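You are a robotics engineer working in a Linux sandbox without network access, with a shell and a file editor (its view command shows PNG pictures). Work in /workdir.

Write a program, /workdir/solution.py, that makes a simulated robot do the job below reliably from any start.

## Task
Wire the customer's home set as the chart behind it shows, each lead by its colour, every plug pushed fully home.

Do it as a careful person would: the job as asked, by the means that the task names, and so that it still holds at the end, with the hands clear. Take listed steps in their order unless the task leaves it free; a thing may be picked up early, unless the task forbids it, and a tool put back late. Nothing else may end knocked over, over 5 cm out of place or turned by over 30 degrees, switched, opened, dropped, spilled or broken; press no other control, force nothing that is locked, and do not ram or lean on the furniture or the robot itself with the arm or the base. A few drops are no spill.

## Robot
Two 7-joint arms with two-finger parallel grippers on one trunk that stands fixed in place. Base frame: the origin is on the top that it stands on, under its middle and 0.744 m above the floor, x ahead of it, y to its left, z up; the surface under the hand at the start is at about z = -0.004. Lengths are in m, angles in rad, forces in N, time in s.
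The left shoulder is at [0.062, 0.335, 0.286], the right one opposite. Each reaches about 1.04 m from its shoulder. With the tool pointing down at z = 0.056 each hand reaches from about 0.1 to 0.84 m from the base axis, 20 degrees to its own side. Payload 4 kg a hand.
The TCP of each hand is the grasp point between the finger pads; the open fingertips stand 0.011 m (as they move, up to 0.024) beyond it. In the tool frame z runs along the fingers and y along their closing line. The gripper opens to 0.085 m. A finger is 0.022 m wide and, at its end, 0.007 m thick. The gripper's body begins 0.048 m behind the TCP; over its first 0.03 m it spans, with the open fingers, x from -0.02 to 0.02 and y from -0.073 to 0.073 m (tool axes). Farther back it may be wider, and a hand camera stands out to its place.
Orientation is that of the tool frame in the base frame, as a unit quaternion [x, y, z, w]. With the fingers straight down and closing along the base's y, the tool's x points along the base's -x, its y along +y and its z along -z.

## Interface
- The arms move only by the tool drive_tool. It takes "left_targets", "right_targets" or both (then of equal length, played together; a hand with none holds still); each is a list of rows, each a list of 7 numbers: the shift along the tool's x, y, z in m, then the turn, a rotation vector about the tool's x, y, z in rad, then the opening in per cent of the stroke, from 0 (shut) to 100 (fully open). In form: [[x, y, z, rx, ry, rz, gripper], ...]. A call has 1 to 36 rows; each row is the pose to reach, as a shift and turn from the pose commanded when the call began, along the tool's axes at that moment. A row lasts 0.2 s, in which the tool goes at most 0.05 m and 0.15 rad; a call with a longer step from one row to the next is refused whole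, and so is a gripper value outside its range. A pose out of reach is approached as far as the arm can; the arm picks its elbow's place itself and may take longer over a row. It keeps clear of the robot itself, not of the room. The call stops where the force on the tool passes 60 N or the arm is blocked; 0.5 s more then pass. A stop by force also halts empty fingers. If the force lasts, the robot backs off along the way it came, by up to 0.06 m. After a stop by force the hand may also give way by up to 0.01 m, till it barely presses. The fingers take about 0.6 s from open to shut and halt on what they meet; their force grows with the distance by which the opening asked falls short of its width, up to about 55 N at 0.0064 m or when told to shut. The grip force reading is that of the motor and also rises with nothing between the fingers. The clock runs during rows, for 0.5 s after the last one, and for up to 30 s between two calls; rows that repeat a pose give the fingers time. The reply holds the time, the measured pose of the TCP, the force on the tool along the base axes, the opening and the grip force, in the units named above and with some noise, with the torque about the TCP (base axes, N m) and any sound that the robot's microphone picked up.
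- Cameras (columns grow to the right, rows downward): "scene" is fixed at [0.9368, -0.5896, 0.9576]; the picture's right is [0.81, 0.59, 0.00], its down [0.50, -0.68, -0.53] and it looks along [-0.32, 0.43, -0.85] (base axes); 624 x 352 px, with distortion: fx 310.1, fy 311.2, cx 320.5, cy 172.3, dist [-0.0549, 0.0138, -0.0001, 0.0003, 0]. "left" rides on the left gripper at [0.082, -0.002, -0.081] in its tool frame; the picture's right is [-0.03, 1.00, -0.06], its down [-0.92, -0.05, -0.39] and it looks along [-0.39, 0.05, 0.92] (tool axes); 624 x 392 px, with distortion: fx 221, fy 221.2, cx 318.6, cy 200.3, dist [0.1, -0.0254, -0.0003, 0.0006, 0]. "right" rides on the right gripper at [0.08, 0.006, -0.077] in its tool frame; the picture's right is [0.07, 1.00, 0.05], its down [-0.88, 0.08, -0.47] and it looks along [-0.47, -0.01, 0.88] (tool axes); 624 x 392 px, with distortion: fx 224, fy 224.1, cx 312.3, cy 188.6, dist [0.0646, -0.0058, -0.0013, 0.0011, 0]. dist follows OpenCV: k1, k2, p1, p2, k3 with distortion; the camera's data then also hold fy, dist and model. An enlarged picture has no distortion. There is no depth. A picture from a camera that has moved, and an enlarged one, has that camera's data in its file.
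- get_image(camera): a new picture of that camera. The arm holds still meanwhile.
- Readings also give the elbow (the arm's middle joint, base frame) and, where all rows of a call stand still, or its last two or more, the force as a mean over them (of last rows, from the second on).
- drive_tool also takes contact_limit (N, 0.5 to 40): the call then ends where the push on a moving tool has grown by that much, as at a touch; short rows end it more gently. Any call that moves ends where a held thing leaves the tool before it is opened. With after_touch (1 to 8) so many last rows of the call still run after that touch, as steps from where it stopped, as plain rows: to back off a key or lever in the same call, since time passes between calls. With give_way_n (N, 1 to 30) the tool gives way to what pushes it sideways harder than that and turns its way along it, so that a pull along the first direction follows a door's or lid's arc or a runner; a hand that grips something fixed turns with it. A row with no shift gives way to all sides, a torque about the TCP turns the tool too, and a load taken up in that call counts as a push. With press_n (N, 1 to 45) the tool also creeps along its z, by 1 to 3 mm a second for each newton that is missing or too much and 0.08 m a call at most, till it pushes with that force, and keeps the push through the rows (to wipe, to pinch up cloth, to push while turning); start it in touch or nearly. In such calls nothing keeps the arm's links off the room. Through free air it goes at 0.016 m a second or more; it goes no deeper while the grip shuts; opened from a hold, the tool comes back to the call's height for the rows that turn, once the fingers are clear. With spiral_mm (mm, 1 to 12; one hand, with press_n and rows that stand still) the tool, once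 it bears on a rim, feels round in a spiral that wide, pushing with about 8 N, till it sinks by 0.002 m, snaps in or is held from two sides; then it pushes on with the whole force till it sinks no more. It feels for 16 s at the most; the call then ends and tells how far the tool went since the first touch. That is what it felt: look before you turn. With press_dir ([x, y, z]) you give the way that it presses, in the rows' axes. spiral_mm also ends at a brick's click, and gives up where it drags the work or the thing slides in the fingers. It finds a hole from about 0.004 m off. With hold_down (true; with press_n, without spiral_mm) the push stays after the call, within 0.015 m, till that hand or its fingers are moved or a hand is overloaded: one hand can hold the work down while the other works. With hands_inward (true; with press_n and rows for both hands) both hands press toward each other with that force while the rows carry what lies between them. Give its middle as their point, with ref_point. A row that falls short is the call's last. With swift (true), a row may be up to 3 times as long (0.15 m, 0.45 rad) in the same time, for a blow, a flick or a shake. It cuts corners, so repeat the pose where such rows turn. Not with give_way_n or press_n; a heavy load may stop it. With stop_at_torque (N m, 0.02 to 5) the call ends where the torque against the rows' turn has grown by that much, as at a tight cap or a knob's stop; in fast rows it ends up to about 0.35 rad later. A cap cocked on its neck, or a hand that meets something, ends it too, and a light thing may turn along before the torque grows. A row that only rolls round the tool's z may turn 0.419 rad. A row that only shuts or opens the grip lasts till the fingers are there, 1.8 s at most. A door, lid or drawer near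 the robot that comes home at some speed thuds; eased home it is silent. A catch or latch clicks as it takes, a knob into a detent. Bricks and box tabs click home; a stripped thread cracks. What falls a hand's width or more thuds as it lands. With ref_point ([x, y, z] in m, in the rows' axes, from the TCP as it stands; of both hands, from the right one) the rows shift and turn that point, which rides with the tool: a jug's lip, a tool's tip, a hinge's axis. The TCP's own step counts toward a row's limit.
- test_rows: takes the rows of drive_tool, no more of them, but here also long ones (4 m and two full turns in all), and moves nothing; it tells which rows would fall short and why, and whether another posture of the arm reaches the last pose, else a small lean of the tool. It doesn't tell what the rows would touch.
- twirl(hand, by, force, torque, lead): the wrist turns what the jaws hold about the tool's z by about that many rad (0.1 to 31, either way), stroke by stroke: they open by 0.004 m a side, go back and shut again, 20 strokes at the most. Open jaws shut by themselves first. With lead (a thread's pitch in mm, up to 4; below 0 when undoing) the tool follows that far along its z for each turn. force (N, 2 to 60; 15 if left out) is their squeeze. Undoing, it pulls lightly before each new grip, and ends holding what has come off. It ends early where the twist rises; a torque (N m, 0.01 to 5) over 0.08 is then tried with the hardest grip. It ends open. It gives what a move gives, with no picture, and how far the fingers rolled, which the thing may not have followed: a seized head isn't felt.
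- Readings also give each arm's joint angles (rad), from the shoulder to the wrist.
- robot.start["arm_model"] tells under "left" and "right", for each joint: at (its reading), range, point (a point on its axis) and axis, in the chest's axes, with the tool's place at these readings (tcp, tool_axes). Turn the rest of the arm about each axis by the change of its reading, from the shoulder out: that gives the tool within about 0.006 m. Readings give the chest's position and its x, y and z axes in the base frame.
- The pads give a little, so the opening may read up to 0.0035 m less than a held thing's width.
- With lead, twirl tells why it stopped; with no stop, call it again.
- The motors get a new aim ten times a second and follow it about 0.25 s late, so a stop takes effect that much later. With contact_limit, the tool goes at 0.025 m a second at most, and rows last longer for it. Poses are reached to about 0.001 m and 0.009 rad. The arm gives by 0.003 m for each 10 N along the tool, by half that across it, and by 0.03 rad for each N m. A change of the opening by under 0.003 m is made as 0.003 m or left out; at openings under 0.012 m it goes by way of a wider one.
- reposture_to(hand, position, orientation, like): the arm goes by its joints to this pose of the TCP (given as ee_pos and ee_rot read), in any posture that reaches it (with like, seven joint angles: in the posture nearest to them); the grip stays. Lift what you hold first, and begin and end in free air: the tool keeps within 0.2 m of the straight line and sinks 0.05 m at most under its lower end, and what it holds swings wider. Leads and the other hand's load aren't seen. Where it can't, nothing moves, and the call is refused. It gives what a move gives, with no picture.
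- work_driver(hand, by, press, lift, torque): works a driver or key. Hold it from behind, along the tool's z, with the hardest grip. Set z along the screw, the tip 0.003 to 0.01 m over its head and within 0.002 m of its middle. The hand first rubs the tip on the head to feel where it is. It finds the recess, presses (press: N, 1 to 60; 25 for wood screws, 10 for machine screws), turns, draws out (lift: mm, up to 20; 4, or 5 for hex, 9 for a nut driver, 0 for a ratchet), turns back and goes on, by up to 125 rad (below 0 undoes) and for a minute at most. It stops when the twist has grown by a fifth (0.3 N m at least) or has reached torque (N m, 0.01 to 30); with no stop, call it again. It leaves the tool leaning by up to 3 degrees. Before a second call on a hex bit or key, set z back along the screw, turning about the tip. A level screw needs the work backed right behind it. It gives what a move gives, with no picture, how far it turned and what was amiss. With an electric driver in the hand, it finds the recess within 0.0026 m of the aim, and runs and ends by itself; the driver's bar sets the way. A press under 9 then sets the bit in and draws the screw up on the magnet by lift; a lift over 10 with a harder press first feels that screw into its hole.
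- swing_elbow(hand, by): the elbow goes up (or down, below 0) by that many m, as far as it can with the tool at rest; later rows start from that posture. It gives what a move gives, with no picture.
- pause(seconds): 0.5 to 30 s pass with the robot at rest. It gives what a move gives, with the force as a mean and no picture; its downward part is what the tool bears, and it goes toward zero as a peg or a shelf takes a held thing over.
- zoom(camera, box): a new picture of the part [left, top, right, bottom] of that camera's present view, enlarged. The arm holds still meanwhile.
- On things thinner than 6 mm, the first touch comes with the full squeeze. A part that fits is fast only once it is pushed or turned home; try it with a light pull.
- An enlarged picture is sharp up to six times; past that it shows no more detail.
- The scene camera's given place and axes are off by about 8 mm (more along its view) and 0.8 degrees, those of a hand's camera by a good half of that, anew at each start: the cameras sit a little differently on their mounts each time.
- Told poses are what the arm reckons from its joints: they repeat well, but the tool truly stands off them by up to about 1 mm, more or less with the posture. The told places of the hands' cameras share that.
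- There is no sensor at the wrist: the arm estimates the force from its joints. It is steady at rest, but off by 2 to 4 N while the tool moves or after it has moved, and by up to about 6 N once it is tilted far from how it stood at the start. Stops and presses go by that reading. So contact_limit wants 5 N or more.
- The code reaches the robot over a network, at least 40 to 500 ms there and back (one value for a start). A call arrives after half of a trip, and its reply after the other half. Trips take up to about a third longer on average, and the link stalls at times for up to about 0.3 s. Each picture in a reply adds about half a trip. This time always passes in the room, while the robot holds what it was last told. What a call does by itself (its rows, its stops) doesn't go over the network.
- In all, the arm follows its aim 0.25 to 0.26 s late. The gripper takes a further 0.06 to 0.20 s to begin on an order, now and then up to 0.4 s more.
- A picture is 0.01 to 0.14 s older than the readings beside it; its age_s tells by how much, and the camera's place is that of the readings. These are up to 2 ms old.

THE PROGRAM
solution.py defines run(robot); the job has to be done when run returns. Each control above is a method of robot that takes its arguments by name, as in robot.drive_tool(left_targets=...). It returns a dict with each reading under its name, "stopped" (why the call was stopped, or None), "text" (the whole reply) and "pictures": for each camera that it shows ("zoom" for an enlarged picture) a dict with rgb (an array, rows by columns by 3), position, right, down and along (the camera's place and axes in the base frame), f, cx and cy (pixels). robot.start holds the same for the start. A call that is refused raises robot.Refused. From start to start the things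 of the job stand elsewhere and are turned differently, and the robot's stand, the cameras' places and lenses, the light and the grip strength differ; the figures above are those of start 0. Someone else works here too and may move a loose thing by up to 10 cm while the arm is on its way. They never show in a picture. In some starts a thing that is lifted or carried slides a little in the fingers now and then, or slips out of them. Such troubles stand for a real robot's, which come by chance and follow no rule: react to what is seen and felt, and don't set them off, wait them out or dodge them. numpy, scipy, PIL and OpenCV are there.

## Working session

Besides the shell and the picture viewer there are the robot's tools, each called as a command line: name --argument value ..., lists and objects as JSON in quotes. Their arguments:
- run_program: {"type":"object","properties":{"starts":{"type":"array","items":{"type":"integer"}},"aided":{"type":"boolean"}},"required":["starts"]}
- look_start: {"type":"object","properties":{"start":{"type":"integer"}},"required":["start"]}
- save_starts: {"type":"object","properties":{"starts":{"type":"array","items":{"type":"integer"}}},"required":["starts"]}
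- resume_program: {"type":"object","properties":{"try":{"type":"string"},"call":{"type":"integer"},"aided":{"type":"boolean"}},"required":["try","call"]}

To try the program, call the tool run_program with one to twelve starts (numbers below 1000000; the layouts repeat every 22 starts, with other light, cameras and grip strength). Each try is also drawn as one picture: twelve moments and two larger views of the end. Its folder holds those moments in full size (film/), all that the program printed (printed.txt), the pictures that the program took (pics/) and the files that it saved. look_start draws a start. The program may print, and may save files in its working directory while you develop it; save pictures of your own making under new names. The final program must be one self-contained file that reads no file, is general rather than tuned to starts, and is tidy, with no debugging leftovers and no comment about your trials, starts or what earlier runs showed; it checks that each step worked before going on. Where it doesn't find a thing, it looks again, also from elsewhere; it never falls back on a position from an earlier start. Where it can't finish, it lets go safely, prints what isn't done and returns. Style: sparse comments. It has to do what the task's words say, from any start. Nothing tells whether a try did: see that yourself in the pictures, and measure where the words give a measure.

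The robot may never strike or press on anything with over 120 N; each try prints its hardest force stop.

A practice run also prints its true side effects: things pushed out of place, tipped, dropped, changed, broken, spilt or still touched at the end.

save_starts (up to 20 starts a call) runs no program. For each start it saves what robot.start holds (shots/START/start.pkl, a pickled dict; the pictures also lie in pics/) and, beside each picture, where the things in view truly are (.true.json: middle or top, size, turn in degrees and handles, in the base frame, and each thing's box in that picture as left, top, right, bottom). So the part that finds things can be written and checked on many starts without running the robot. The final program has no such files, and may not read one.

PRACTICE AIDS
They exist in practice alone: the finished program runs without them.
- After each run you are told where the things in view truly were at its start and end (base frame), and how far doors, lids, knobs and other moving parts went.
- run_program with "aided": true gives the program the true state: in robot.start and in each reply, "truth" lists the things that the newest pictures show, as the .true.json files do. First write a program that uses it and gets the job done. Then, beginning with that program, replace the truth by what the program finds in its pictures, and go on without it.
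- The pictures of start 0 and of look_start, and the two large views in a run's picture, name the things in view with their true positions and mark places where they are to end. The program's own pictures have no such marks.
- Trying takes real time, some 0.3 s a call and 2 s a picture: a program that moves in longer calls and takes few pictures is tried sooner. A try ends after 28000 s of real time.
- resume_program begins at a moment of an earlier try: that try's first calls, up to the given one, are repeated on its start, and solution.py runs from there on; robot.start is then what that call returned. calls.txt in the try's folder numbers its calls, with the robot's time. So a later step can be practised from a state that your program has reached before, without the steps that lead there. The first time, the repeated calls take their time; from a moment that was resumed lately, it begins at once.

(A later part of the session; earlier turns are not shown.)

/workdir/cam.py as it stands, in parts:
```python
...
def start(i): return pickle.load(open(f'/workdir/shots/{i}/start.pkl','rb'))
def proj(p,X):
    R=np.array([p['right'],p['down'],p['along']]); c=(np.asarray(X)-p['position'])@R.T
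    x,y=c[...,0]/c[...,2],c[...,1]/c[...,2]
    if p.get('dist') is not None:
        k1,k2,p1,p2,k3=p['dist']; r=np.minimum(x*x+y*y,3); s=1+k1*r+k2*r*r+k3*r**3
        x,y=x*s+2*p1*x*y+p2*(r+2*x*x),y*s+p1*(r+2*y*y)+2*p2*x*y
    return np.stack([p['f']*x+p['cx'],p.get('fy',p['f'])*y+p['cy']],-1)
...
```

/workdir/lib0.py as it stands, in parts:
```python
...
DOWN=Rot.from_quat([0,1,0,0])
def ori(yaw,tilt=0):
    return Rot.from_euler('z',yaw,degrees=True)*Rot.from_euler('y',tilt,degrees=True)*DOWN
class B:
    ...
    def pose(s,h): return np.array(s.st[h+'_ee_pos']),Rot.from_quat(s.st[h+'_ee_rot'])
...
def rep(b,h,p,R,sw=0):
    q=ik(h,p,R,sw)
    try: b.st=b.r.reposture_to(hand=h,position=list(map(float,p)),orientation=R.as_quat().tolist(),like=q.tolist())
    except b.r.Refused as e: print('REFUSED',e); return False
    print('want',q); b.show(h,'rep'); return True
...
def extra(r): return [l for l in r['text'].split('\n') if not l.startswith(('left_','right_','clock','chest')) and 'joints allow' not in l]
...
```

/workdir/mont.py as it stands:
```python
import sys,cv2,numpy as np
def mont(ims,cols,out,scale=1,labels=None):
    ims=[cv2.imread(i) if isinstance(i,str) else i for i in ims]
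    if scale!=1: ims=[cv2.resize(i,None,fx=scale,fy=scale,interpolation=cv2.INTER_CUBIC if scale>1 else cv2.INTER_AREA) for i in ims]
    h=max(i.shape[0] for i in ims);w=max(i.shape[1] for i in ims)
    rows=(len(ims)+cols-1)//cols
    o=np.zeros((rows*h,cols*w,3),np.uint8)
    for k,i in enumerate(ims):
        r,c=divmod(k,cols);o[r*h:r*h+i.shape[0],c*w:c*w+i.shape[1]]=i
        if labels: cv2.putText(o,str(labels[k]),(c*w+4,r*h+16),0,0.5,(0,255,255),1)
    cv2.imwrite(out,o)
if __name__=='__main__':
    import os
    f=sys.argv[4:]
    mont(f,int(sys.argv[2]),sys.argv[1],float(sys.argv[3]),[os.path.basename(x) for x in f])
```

View /workdir/v/a.png

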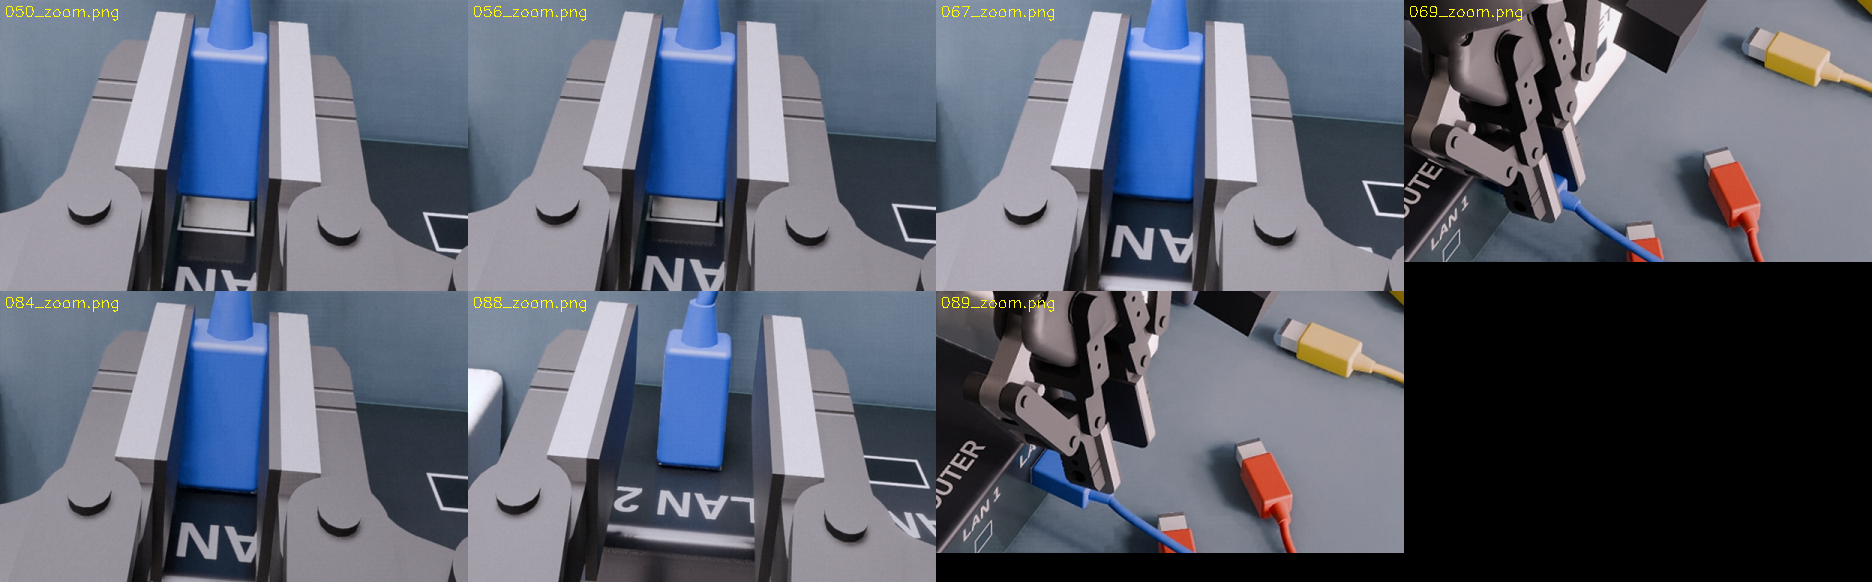

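```bash
cd /workdir; d=$(ls -d runs/* | tail -1); cat $d/printed.txt | cut -c1-200 | sed -n 15,21p; python3 -c "
from cam import *; from mont import mont
ims=[]
for i in range(18,40):
    p=start(i)['pictures']['scene']
    Z,Y=np.meshgrid(np.arange(0.45,0.05,-0.003),np.arange(-0.75,0.4,0.003),indexing='ij')
    uv=proj(p,np.stack([Y*0+0.35,Y,Z],-1)).astype(np.float32)
    ims.append(cv2.remap(p['rgb'],uv[...,0],uv[...,1],cv2.INTER_LINEAR)[...,::-1].copy())
mont(ims,5,'v/a.png',1,list(range(18,40)))"
```

```text
   truth [0.665, -0.232, 0.001] 108.0 90 [-0.005, 0.007]
   truth [0.598, -0.034, 0.027] 93.0 91 [0.02, 0.034]
56.0 [0.6017, -0.0335, 0.0473] [0.993, 0.026, 0.115, -0.004] [12.7, 2.9, -2.0] [-0.29, -0.08, -0.12] 0.0145 []
57.2 [0.6013, -0.0334, 0.0473] [0.993, 0.028, 0.116, -0.005] [13.2, 3.3, -2.5] [-0.23, -0.21, -0.1] 0.0145 []
58.5 [0.5976, -0.0337, 0.0473] [0.993, 0.029, 0.112, -0.004] [9.6, 2.3, 0.1] [-0.32, -0.02, -0.04] 0.0145 ['heard: snap']
59.7 [0.5975, -0.0337, 0.0474] [0.993, 0.029, 0.114, -0.005] [11.4, 3.0, -0.7] [-0.31, -0.09, -0.05] 0.0145 []
60.9 [0.5974, -0.0338, 0.0476] [0.993, 0.029, 0.117, -0.006] [14.8, 3.8, -2.3] [-0.26, -0.24, -0.04] 0.0145 []
```

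View /workdir/v/a.png

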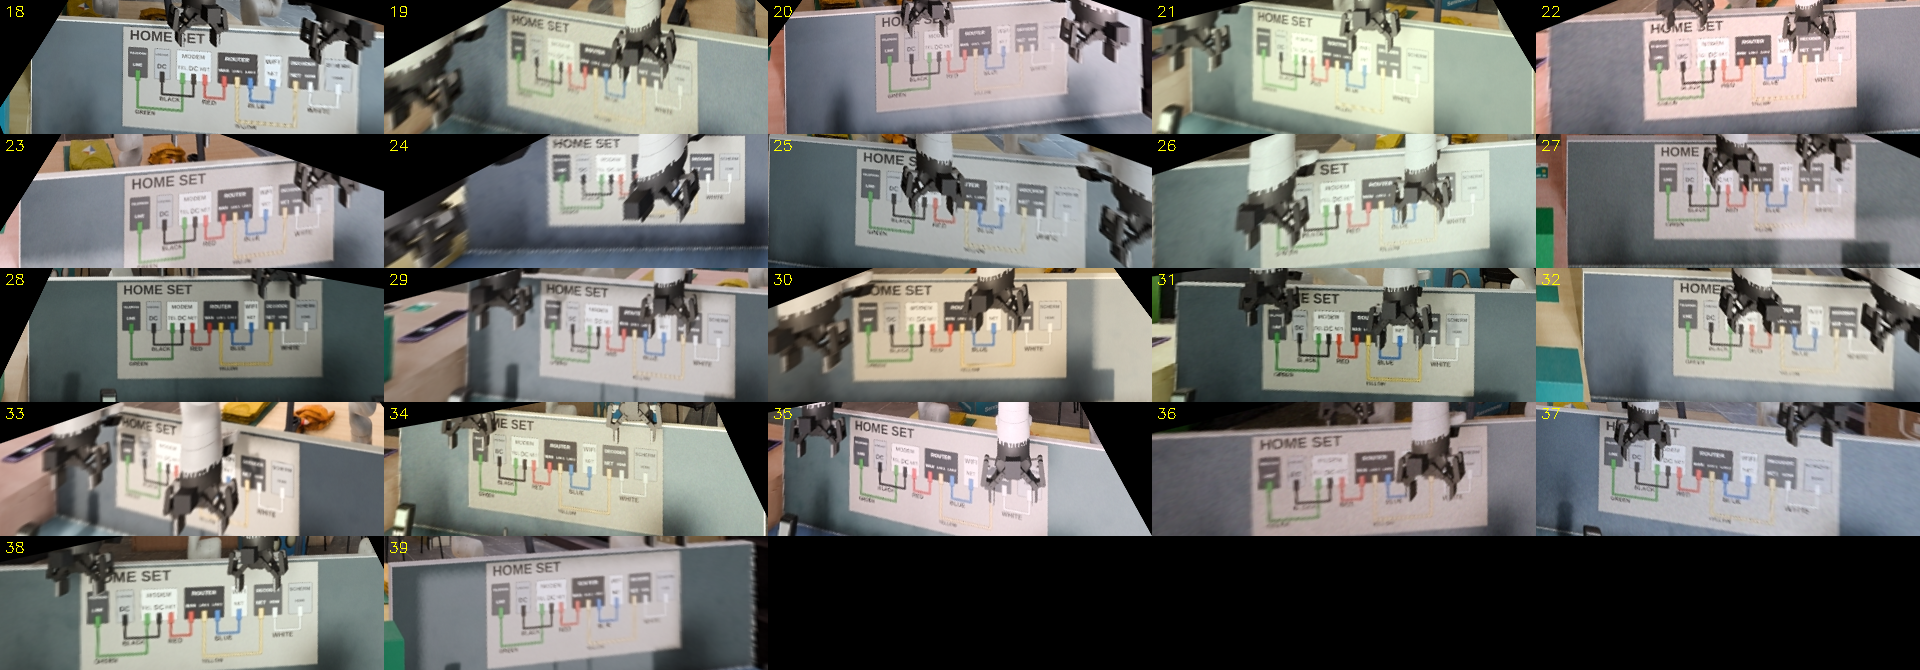

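```bash
cd /workdir
cat lib0.py > solution.py; cat >> solution.py <<'E'
def lean(yaw,t): return Rot.from_euler('y',-t,degrees=True)*ori(yaw)
def both(b,T,step=0.035):
    rows={}; D={}
    for h,(p,R) in T.items():
        p0,R0=b.pose(h); D[h]=(R0.inv().apply(np.array(p)-p0),(R0.inv()*R).as_rotvec())
    n=int(max(max(1,np.ceil(np.linalg.norm(d)/step),np.ceil(np.linalg.norm(w)/0.13)) for d,w in D.values()))
    b.st=b.r.drive_tool(**{h+'_targets':[[*map(float,d*k/n),*map(float,w*k/n),b.g[h]] for k in list(range(1,n+1))+[n]] for h,(d,w) in D.items()})
    print(extra(b.st),b.st['left_joint angles'],b.st['right_joint angles'])
    log.append({k:v for k,v in b.st.items() if k!='pictures'})
log=[]
def run(robot):
    import pickle
    b=B(robot); H=('left','right'); Y={'left':0.15,'right':-0.37}
    both(b,{h:([*b.pose(h)[0][:2],max(0.425,b.pose(h)[0][2])],DOWN) for h in H})
    both(b,{h:([*b.pose(h)[0][:2],0.5],lean(0,20 if h=='left' else 12)) for h in H})
    for h in H: rep(b,h,[0.46,Y[h],0.49],lean(180,12))
    def pics(*boxes):
        for h in H:
            for box in boxes:
                r=robot.zoom(camera=h,box=box) if box else robot.get_image(camera=h)
                p=list(r['pictures'].values())[0]; p.update(hand=h,box=box,truth=r.get('truth'),ee=b.pose(h),w=b.st[h+'_grip_width']); log.append(p)
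    F=[0,0,624,388]
    pics(F)
    both(b,{h:([0.5,Y[h]+0.05,0.46],lean(105,12)) for h in H}); pics(F)
    both(b,{h:([0.56,Y[h],0.44],lean(180,12)) for h in H})
    both(b,{h:([0.58,Y[h]-0.03,0.42],lean(255,14)) for h in H}); pics(F)
    both(b,{h:([0.62,Y[h]-0.12,0.28],lean(180,0)) for h in H}); pics(F,[156,70,468,264])
    both(b,{h:([0.63,Y[h]+0.12,0.28],lean(180,0)) for h in H}); pics(F,[156,70,468,264],None)
    both(b,{h:([0.8,Y[h]-(0.05 if h=='left' else 0),0.29],lean(180,35)) for h in H}); pics(F,[130,165,494,392])
    b.g={h:20 for h in H}
    both(b,{h:b.pose(h) for h in H}); pics([182,220,442,382])
    pickle.dump(log,open('log.pkl','wb'))
    print(' '*1500)
E
```

```text
(no output)
```

run_program --starts '[1,2,4,7,11,13]' --aided true

```text
start 1: the program ran to its end; ended at 40 s after 33 calls; force stops 0; side effects: none; picture: runs/012_start1/film.png
truly, at the start (base frame, m): green lead middle [0.85, -0.247, -0.004]; green plug middle [0.754, -0.244, 0.0], turned 84.0 degrees; green plug middle [0.733, -0.228, -0.001], turned 92.0 degrees; black lead middle [0.863, -0.333, -0.004]; black plug middle [0.738, -0.409, -0.001], turned 115.0 degrees; black plug middle [0.776, -0.258, -0.001], turned 91.0 degrees; red lead middle [0.818, 0.067, -0.003]; red plug middle [0.72, 0.062, -0.001], turned 78.0 degrees; red plug middle [0.703, 0.089, -0.001], turned 90.0 degrees; yellow lead middle [0.851, 0.174, -0.004]; yellow plug middle [0.793, 0.14, 0.0], turned 39.0 degrees; yellow plug middle [0.713, 0.231, -0.001], turned 70.0 degrees; blue lead middle [0.841, -0.044, -0.004]; blue plug middle [0.737, -0.149, -0.001], turned 127.0 degrees; blue plug middle [0.755, -0.036, -0.001], turned 132.0 degrees; white lead middle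 [0.872, 0.281, -0.005]
truly, at the end (base frame, m): green lead middle [0.85, -0.247, -0.004]; green plug middle [0.754, -0.244, 0.0], turned 84.0 degrees; green plug middle [0.733, -0.228, -0.001], turned 92.0 degrees; black lead middle [0.863, -0.333, -0.004]; black plug middle [0.776, -0.258, -0.001], turned 91.0 degrees; red lead middle [0.818, 0.067, -0.003]; red plug middle [0.72, 0.062, -0.001], turned 78.0 degrees; red plug middle [0.703, 0.089, -0.001], turned 90.0 degrees; yellow lead middle [0.851, 0.174, -0.004]; yellow plug middle [0.793, 0.14, 0.0], turned 39.0 degrees; yellow plug middle [0.713, 0.231, -0.001], turned 70.0 degrees; blue lead middle [0.841, -0.044, -0.004]; blue plug middle [0.737, -0.149, -0.001], turned 127.0 degrees; blue plug middle [0.755, -0.036, -0.001], turned 132.0 degrees; white lead middle [0.872, 0.281, -0.005]; white plug middle [0.743, 0.249, -0.001], turned 100.0 degrees
 1.693, -0.475] E [0.1359, 0.3, 0.699] None
want [-0.1187  0.0854 -0.      1.2028 -0.0247  1.6454  0.1143]
rep right 19.1 [0.4597, -0.3697, 0.49] F [-0.3, 0.6, 0.9] w 0.0852 0.0 q [-0.168, 0.087, -0.054, 1.203, -0.017, 1.644, 0.108] E [0.095, -0.3409, 0.7049] None
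[] [0.236, 0.222, -0.126, 1.138, 0.094, 1.59, 0.962] [0.021, 0.162, -0.003, 1.211, 0.007, 1.559, -1.33]
[] [0.428, 0.4, 0.066, 0.948, 0.054, 1.595, -0.361] [-0.176, 0.314, -0.131, 1.08, 0.03, 1.539, 0.059]
[] [0.593, 0.447, 0.298, 0.956, -0.051, 1.518, -1.656] [-0.363, 0.358, -0.337, 1.105, 0.101, 1.454, 1.372]
[] [0.492, 0.881, 0.01, 0.576, -0.007, 1.691, -0.482] [-0.29, 0.698, -0.019, 0.935, 0.014, 1.517, 0.271]
[] [0.108, 0.658, 0.01, 1.005, -0.009, 1.475, -0.101] [0.122, 0.67, -0.037, 0.984, 0.024, 1.487, -0.15]
[] [0.442, 0.777, 0.129, 0.929, 0.159, 0.871, -0.44] [-0.108, 0.663, -0.061, 1.145, -0.007, 0.723, 0.075]
[] [0.44, 0.778, 0.129, 0.927, 0.159, 0.873, -0.438] [-0.105, 0.665, -0.061, 1.145, -0.005, 0.723, 0.073]

start 2: the program ran to its end; ended at 48 s after 33 calls; force stops 0; side effects: none; picture: runs/012_start2/film.png
truly, at the start (base frame, m): green lead middle [0.86, -0.142, -0.008]; green plug middle [0.805, -0.235, -0.003], turned 98.0 degrees; green plug middle [0.73, -0.162, -0.003], turned 131.0 degrees; black lead middle [0.844, -0.322, -0.007]; black plug middle [0.728, -0.372, -0.004], turned 116.0 degrees; black plug middle [0.747, -0.26, -0.004], turned 78.0 degrees; red lead middle [0.726, -0.036, -0.007]; red plug middle [0.658, -0.011, -0.003], turned 24.0 degrees; red plug middle [0.644, 0.083, -0.003], turned 39.0 degrees; yellow lead middle [0.784, 0.206, -0.007]; yellow plug middle [0.661, 0.143, -0.003], turned 116.0 degrees; yellow plug middle [0.712, 0.197, -0.003], turned 122.0 degrees; blue lead middle [0.708, -0.169, -0.005]; blue plug middle [0.604, -0.172, -0.003], turned 71.0 degrees; blue plug middle [0.605, -0.13, -0.003], turned 56.0 degrees; white lead middle [0.708, 0.379, -0.007]
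truly, at the end (base frame, m): green lead middle [0.86, -0.142, -0.008]; green plug middle [0.805, -0.235, -0.003], turned 98.0 degrees; green plug middle [0.73, -0.162, -0.003], turned 131.0 degrees; black lead middle [0.844, -0.322, -0.007]; black plug middle [0.728, -0.372, -0.004], turned 116.0 degrees; black plug middle [0.747, -0.26, -0.004], turned 78.0 degrees; red lead middle [0.726, -0.036, -0.007]; red plug middle [0.658, -0.011, -0.003], turned 24.0 degrees; red plug middle [0.644, 0.083, -0.003], turned 39.0 degrees; yellow lead middle [0.784, 0.206, -0.007]; yellow plug middle [0.661, 0.143, -0.003], turned 116.0 degrees; yellow plug middle [0.712, 0.197, -0.003], turned 122.0 degrees; blue lead middle [0.708, -0.169, -0.005]; blue plug middle [0.604, -0.172, -0.003], turned 71.0 degrees; blue plug middle [0.605, -0.13, -0.003], turned 56.0 degrees; white lead middle [0.708, 0.379, -0.007]
1, -0.464] E [0.1353, 0.2979, 0.699] None
want [-0.1187  0.0854 -0.      1.2028 -0.0247  1.6454  0.1143]
rep right 19.9 [0.4601, -0.3699, 0.4901] F [0.3, 0.0, 0.3] w 0.085 0.2 q [-0.209, 0.089, -0.099, 1.201, -0.017, 1.644, 0.106] E [0.0953, -0.3431, 0.705] None
[] [0.234, 0.223, -0.133, 1.14, 0.103, 1.587, 0.951] [0.077, 0.161, 0.063, 1.211, -0.002, 1.562, -1.325]
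[] [0.424, 0.4, 0.059, 0.948, 0.056, 1.597, -0.367] [-0.138, 0.309, -0.068, 1.084, 0.005, 1.538, 0.079]
[] [0.586, 0.45, 0.291, 0.951, -0.049, 1.525, -1.649] [-0.328, 0.353, -0.274, 1.11, 0.072, 1.449, 1.391]
[] [0.49, 0.871, 0.003, 0.599, -0.002, 1.67, -0.485] [-0.267, 0.691, 0.033, 0.944, -0.021, 1.504, 0.293]
[] [0.105, 0.66, 0.003, 0.997, -0.003, 1.484, -0.099] [0.143, 0.67, 0.012, 0.981, -0.005, 1.489, -0.131]
[] [0.44, 0.785, 0.126, 0.915, 0.164, 0.881, -0.445] [-0.082, 0.667, -0.016, 1.138, -0.044, 0.735, 0.096]
[] [0.44, 0.785, 0.126, 0.915, 0.164, 0.883, -0.445] [-0.087, 0.665, -0.021, 1.141, -0.049, 0.731, 0.101]

start 4: the program ran to its end; ended at 51 s after 33 calls; force stops 0; side effects: none; picture: runs/012_start4/film.png
truly, at the start (base frame, m): green lead middle [0.845, -0.194, -0.002]; green plug middle [0.767, -0.256, 0.001], turned 103.0 degrees; green plug middle [0.722, -0.195, 0.001], turned 85.0 degrees; black lead middle [0.84, -0.452, -0.002]; black plug middle [0.751, -0.449, 0.001], turned 59.0 degrees; black plug middle [0.723, -0.393, 0.001], turned 72.0 degrees; red lead middle [0.768, 0.031, -0.002]; red plug middle [0.686, 0.028, 0.001], turned 65.0 degrees; red plug middle [0.653, 0.073, 0.001], turned 41.0 degrees; yellow lead middle [0.844, 0.135, -0.002]; yellow plug middle [0.729, 0.115, 0.001], turned 81.0 degrees; yellow plug middle [0.745, 0.204, 0.001], turned 89.0 degrees; blue lead middle [0.828, -0.094, -0.001]; blue plug middle [0.753, -0.135, 0.002], turned 61.0 degrees; blue plug middle [0.696, -0.083, 0.001], turned 104.0 degrees; white lead middle [0.742, 0.36, -0.002]
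truly, at the end (base frame, m): green lead middle [0.845, -0.194, -0.002]; green plug middle [0.767, -0.256, 0.001], turned 103.0 degrees; green plug middle [0.722, -0.195, 0.001], turned 85.0 degrees; black lead middle [0.84, -0.452, -0.002]; black plug middle [0.751, -0.449, 0.001], turned 59.0 degrees; black plug middle [0.723, -0.393, 0.001], turned 72.0 degrees; red lead middle [0.768, 0.031, -0.002]; red plug middle [0.686, 0.028, 0.001], turned 65.0 degrees; red plug middle [0.653, 0.073, 0.001], turned 41.0 degrees; yellow lead middle [0.844, 0.135, -0.002]; yellow plug middle [0.729, 0.115, 0.001], turned 81.0 degrees; yellow plug middle [0.745, 0.204, 0.001], turned 89.0 degrees; blue lead middle [0.828, -0.094, -0.001]; blue plug middle [0.753, -0.135, 0.002], turned 61.0 degrees; blue plug middle [0.696, -0.083, 0.001], turned 104.0 degrees; white lead middle [0.742, 0.36, -0.002]
475] E [0.135, 0.2978, 0.6989] None
want [-0.1187  0.0854 -0.      1.2028 -0.0247  1.6454  0.1143]
rep right 20.9 [0.4601, -0.37, 0.4903] F [-1.5, 1.0, 1.2] w 0.0852 0.0 q [-0.127, 0.087, -0.005, 1.201, -0.023, 1.646, 0.119] E [0.095, -0.3399, 0.7049] None
[] [0.216, 0.223, -0.155, 1.138, 0.106, 1.587, 0.956] [0.054, 0.157, 0.042, 1.22, -0.005, 1.553, -1.325]
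[] [0.412, 0.401, 0.042, 0.942, 0.061, 1.602, -0.372] [-0.154, 0.316, -0.087, 1.075, 0.009, 1.545, 0.072]
[] [0.602, 0.445, 0.318, 0.963, -0.061, 1.515, -1.639] [-0.335, 0.354, -0.295, 1.107, 0.091, 1.454, 1.381]
[] [0.497, 0.88, 0.028, 0.581, -0.023, 1.686, -0.485] [-0.276, 0.695, 0.014, 0.941, -0.01, 1.508, 0.29]
[] [0.115, 0.663, 0.028, 0.99, -0.016, 1.485, -0.089] [0.134, 0.674, -0.007, 0.976, 0.002, 1.494, -0.136]
[] [0.445, 0.778, 0.143, 0.929, 0.143, 0.869, -0.431] [-0.093, 0.656, -0.033, 1.155, -0.031, 0.714, 0.086]
[] [0.445, 0.778, 0.143, 0.929, 0.143, 0.869, -0.431] [-0.091, 0.656, -0.033, 1.155, -0.031, 0.714, 0.086]

start 7: the program ran to its end; ended at 40 s after 33 calls; force stops 0; side effects: none; picture: runs/012_start7/film.png
truly, at the start (base frame, m): green lead middle [0.807, -0.253, 0.002]; green plug middle [0.703, -0.333, 0.005], turned 116.0 degrees; green plug middle [0.697, -0.209, 0.005], turned 87.0 degrees; black lead middle [0.738, -0.483, 0.002]; black plug middle [0.673, -0.367, 0.005], turned 21.0 degrees; black plug middle [0.766, -0.384, 0.005], turned 12.0 degrees; red lead middle [0.74, 0.032, 0.002]; red plug middle [0.621, -0.009, 0.005], turned 91.0 degrees; red plug middle [0.641, 0.068, 0.005], turned 97.0 degrees; yellow lead middle [0.79, 0.136, 0.002]; yellow plug middle [0.677, 0.176, 0.005], turned 64.0 degrees; yellow plug middle [0.711, 0.195, 0.005], turned 74.0 degrees; blue lead middle [0.758, -0.153, 0.002]; blue plug middle [0.646, -0.165, 0.005], turned 67.0 degrees; blue plug middle [0.662, -0.087, 0.005], turned 54.0 degrees; white lead middle [0.737, 0.445, 0.002]
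truly, at the end (base frame, m): green lead middle [0.807, -0.253, 0.002]; green plug middle [0.703, -0.333, 0.005], turned 116.0 degrees; green plug middle [0.697, -0.209, 0.005], turned 87.0 degrees; black lead middle [0.738, -0.483, 0.002]; black plug middle [0.673, -0.367, 0.005], turned 21.0 degrees; black plug middle [0.766, -0.384, 0.005], turned 12.0 degrees; red lead middle [0.74, 0.032, 0.002]; red plug middle [0.621, -0.009, 0.005], turned 91.0 degrees; red plug middle [0.641, 0.068, 0.005], turned 97.0 degrees; yellow lead middle [0.79, 0.136, 0.002]; yellow plug middle [0.677, 0.176, 0.005], turned 64.0 degrees; yellow plug middle [0.711, 0.195, 0.005], turned 74.0 degrees; blue lead middle [0.758, -0.153, 0.002]; blue plug middle [0.646, -0.165, 0.005], turned 67.0 degrees; blue plug middle [0.662, -0.087, 0.005], turned 54.0 degrees; white lead middle [0.737, 0.445, 0.002]
698, -0.471] E [0.137, 0.297, 0.6982] None
want [-0.1187  0.0854 -0.      1.2028 -0.0247  1.6454  0.1143]
rep right 20.2 [0.4599, -0.37, 0.4898] F [0.2, 0.2, 0.9] w 0.0852 0.1 q [-0.169, 0.089, -0.059, 1.199, -0.014, 1.648, 0.108] E [0.096, -0.3421, 0.705] None
[] [0.222, 0.22, -0.148, 1.141, 0.105, 1.585, 0.955] [0.016, 0.161, -0.007, 1.213, 0.005, 1.559, -1.332]
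[] [0.414, 0.396, 0.044, 0.956, 0.058, 1.588, -0.368] [-0.147, 0.314, -0.084, 1.077, 0.012, 1.543, 0.073]
[] [0.609, 0.452, 0.326, 0.953, -0.058, 1.527, -1.641] [-0.342, 0.353, -0.293, 1.112, 0.075, 1.447, 1.388]
[] [0.497, 0.876, 0.031, 0.581, -0.03, 1.684, -0.48] [-0.271, 0.693, 0.019, 0.939, -0.009, 1.511, 0.286]
[] [0.119, 0.663, 0.033, 0.995, -0.017, 1.482, -0.091] [0.134, 0.668, -0.003, 0.986, -0.002, 1.484, -0.138]
[] [0.45, 0.78, 0.15, 0.925, 0.141, 0.873, -0.435] [-0.084, 0.663, -0.026, 1.14, -0.026, 0.731, 0.086]
[] [0.45, 0.78, 0.15, 0.927, 0.141, 0.871, -0.435] [-0.082, 0.663, -0.026, 1.141, -0.026, 0.73, 0.086]

start 11: the program ran to its end; ended at 47 s after 33 calls; force stops 0; side effects: none; picture: runs/012_start11/film.png
truly, at the start (base frame, m): green lead middle [0.756, -0.45, -0.004]; green plug middle [0.637, -0.486, 0.0], turned 94.0 degrees; green plug middle [0.658, -0.381, 0.0], turned 68.0 degrees; black lead middle [0.715, -0.529, -0.004]; black plug middle [0.645, -0.574, -0.001], turned 87.0 degrees; black plug middle [0.576, -0.474, -0.001], turned 64.0 degrees; red lead middle [0.775, -0.146, -0.004]; red plug middle [0.681, -0.151, 0.0], turned 76.0 degrees; red plug middle [0.654, -0.115, 0.0], turned 95.0 degrees; yellow lead middle [0.878, -0.035, -0.004]; yellow plug middle [0.743, -0.042, 0.0], turned 90.0 degrees; yellow plug middle [0.799, -0.001, 0.0], turned 97.0 degrees; blue lead middle [0.719, -0.24, -0.003]; blue plug middle [0.624, -0.302, 0.0], turned 136.0 degrees; blue plug middle [0.644, -0.303, 0.0], turned 146.0 degrees; white lead middle [0.825, 0.225, -0.004]
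truly, at the end (base frame, m): green lead middle [0.756, -0.45, -0.004]; green plug middle [0.637, -0.486, 0.0], turned 94.0 degrees; green plug middle [0.658, -0.381, 0.0], turned 68.0 degrees; black lead middle [0.715, -0.529, -0.004]; black plug middle [0.645, -0.574, -0.001], turned 87.0 degrees; black plug middle [0.576, -0.474, -0.001], turned 64.0 degrees; red lead middle [0.775, -0.146, -0.004]; red plug middle [0.681, -0.151, 0.0], turned 76.0 degrees; red plug middle [0.654, -0.115, 0.0], turned 95.0 degrees; yellow lead middle [0.878, -0.035, -0.004]; yellow plug middle [0.743, -0.042, 0.0], turned 90.0 degrees; yellow plug middle [0.799, -0.001, 0.0], turned 97.0 degrees; blue lead middle [0.719, -0.24, -0.003]; blue plug middle [0.624, -0.302, 0.0], turned 136.0 degrees; blue plug middle [0.644, -0.303, 0.0], turned 146.0 degrees; white lead middle [0.825, 0.225, -0.004]
, -0.456] E [0.1331, 0.293, 0.6989] None
want [-0.1187  0.0854 -0.      1.2028 -0.0247  1.6454  0.1143]
rep right 20.7 [0.4598, -0.3702, 0.4904] F [0.9, -0.7, 1.0] w 0.0853 0.1 q [-0.012, 0.084, 0.129, 1.204, -0.042, 1.648, 0.134] E [0.0959, -0.3362, 0.7051] None
[] [0.283, 0.222, -0.065, 1.136, 0.084, 1.588, 0.972] [0.161, 0.159, 0.169, 1.218, -0.021, 1.559, -1.312]
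[] [0.457, 0.394, 0.122, 0.953, 0.026, 1.593, -0.347] [-0.075, 0.314, 0.037, 1.077, -0.038, 1.546, 0.108]
[] [0.625, 0.45, 0.353, 0.963, -0.072, 1.518, -1.634] [-0.262, 0.335, -0.171, 1.122, 0.035, 1.44, 1.419]
[] [0.504, 0.881, 0.054, 0.572, -0.044, 1.695, -0.473] [-0.232, 0.695, 0.119, 0.941, -0.08, 1.515, 0.321]
[] [0.143, 0.663, 0.087, 0.997, -0.054, 1.485, -0.068] [0.18, 0.668, 0.091, 0.988, -0.056, 1.487, -0.101]
[] [0.468, 0.78, 0.197, 0.925, 0.091, 0.869, -0.41] [-0.047, 0.66, 0.051, 1.148, -0.112, 0.726, 0.145]
[] [0.468, 0.78, 0.197, 0.925, 0.091, 0.869, -0.41] [-0.047, 0.66, 0.049, 1.148, -0.112, 0.724, 0.145]

start 13: the program ran to its end; ended at 49 s after 33 calls; force stops 0; side effects: none; picture: runs/012_start13/film.png
truly, at the start (base frame, m): green lead middle [0.818, -0.48, 0.004]; green plug middle [0.718, -0.53, 0.006], turned 106.0 degrees; green plug middle [0.703, -0.478, 0.007], turned 96.0 degrees; black lead middle [0.683, -0.66, 0.002]; black plug middle [0.538, -0.667, 0.006], turned 85.0 degrees; black plug middle [0.642, -0.55, 0.006], turned 47.0 degrees; red lead middle [0.758, -0.222, 0.003]; red plug middle [0.656, -0.272, 0.006], turned 102.0 degrees; red plug middle [0.645, -0.218, 0.006], turned 100.0 degrees; yellow lead middle [0.792, -0.164, 0.003]; yellow plug middle [0.686, -0.157, 0.007], turned 70.0 degrees; yellow plug middle [0.689, -0.108, 0.006], turned 74.0 degrees; blue lead middle [0.772, -0.425, 0.006]; blue plug middle [0.694, -0.374, 0.006], turned 33.0 degrees; blue plug middle [0.697, -0.338, 0.006], turned 49.0 degrees; white lead middle [0.818, -0.044, 0.002]
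truly, at the end (base frame, m): green lead middle [0.818, -0.48, 0.004]; green plug middle [0.718, -0.53, 0.006], turned 106.0 degrees; green plug middle [0.703, -0.478, 0.007], turned 96.0 degrees; black lead middle [0.683, -0.66, 0.002]; black plug middle [0.538, -0.667, 0.006], turned 85.0 degrees; black plug middle [0.642, -0.55, 0.006], turned 47.0 degrees; red lead middle [0.758, -0.222, 0.003]; red plug middle [0.656, -0.272, 0.006], turned 102.0 degrees; red plug middle [0.645, -0.218, 0.006], turned 100.0 degrees; yellow lead middle [0.792, -0.164, 0.003]; yellow plug middle [0.686, -0.157, 0.007], turned 70.0 degrees; yellow plug middle [0.689, -0.108, 0.006], turned 74.0 degrees; blue lead middle [0.772, -0.425, 0.006]; blue plug middle [0.694, -0.374, 0.006], turned 33.0 degrees; blue plug middle [0.697, -0.338, 0.006], turned 49.0 degrees; white lead middle [0.818, -0.044, 0.002]
461] E [0.1328, 0.2949, 0.699] None
want [-0.1187  0.0854 -0.      1.2028 -0.0247  1.6454  0.1143]
rep right 20.5 [0.4602, -0.3698, 0.4895] F [0.7, -0.4, 0.2] w 0.0851 0.1 q [-0.093, 0.084, 0.035, 1.206, -0.031, 1.644, 0.117] E [0.0952, -0.3389, 0.7049] None
[] [0.265, 0.213, -0.082, 1.152, 0.084, 1.574, 0.97] [0.086, 0.164, 0.08, 1.208, -0.01, 1.566, -1.312]
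[] [0.45, 0.403, 0.106, 0.942, 0.033, 1.604, -0.353] [-0.124, 0.307, -0.049, 1.084, 0.002, 1.536, 0.08]
[] [0.611, 0.456, 0.339, 0.948, -0.072, 1.531, -1.637] [-0.316, 0.349, -0.255, 1.11, 0.065, 1.454, 1.393]
[] [0.501, 0.867, 0.042, 0.604, -0.033, 1.665, -0.473] [-0.276, 0.696, 0.016, 0.937, -0.012, 1.51, 0.288]
[] [0.126, 0.665, 0.045, 0.986, -0.023, 1.492, -0.084] [0.134, 0.672, -0.003, 0.979, 0.002, 1.489, -0.138]
[] [0.449, 0.782, 0.155, 0.922, 0.127, 0.874, -0.428] [-0.086, 0.661, -0.028, 1.145, -0.028, 0.726, 0.084]
[] [0.452, 0.782, 0.161, 0.922, 0.131, 0.873, -0.431] [-0.086, 0.661, -0.028, 1.145, -0.028, 0.726, 0.084]
```

```bash
cd /workdir; ls -d runs/*; grep -h -e "^\['" -e REFUSED runs/01[2-9]*/printed.txt | cut -c1-200; d=$(ls -d runs/*start11 | tail -1); ls $d; python3 mont.py v/a.png 4 0.75 $(ls $d/pics/*.png | tail -24)
```

```text
runs/003_start13
runs/004_start13
runs/005_start20
runs/006_start20
runs/007_start20
runs/008_start20
runs/009_start20
runs/010_start20
runs/011_start20
runs/012_start1
runs/012_start11
runs/012_start13
runs/012_start2
runs/012_start4
runs/012_start7
calls.txt
film
film.png
log.pkl
pics
printed.txt
solution.py
```

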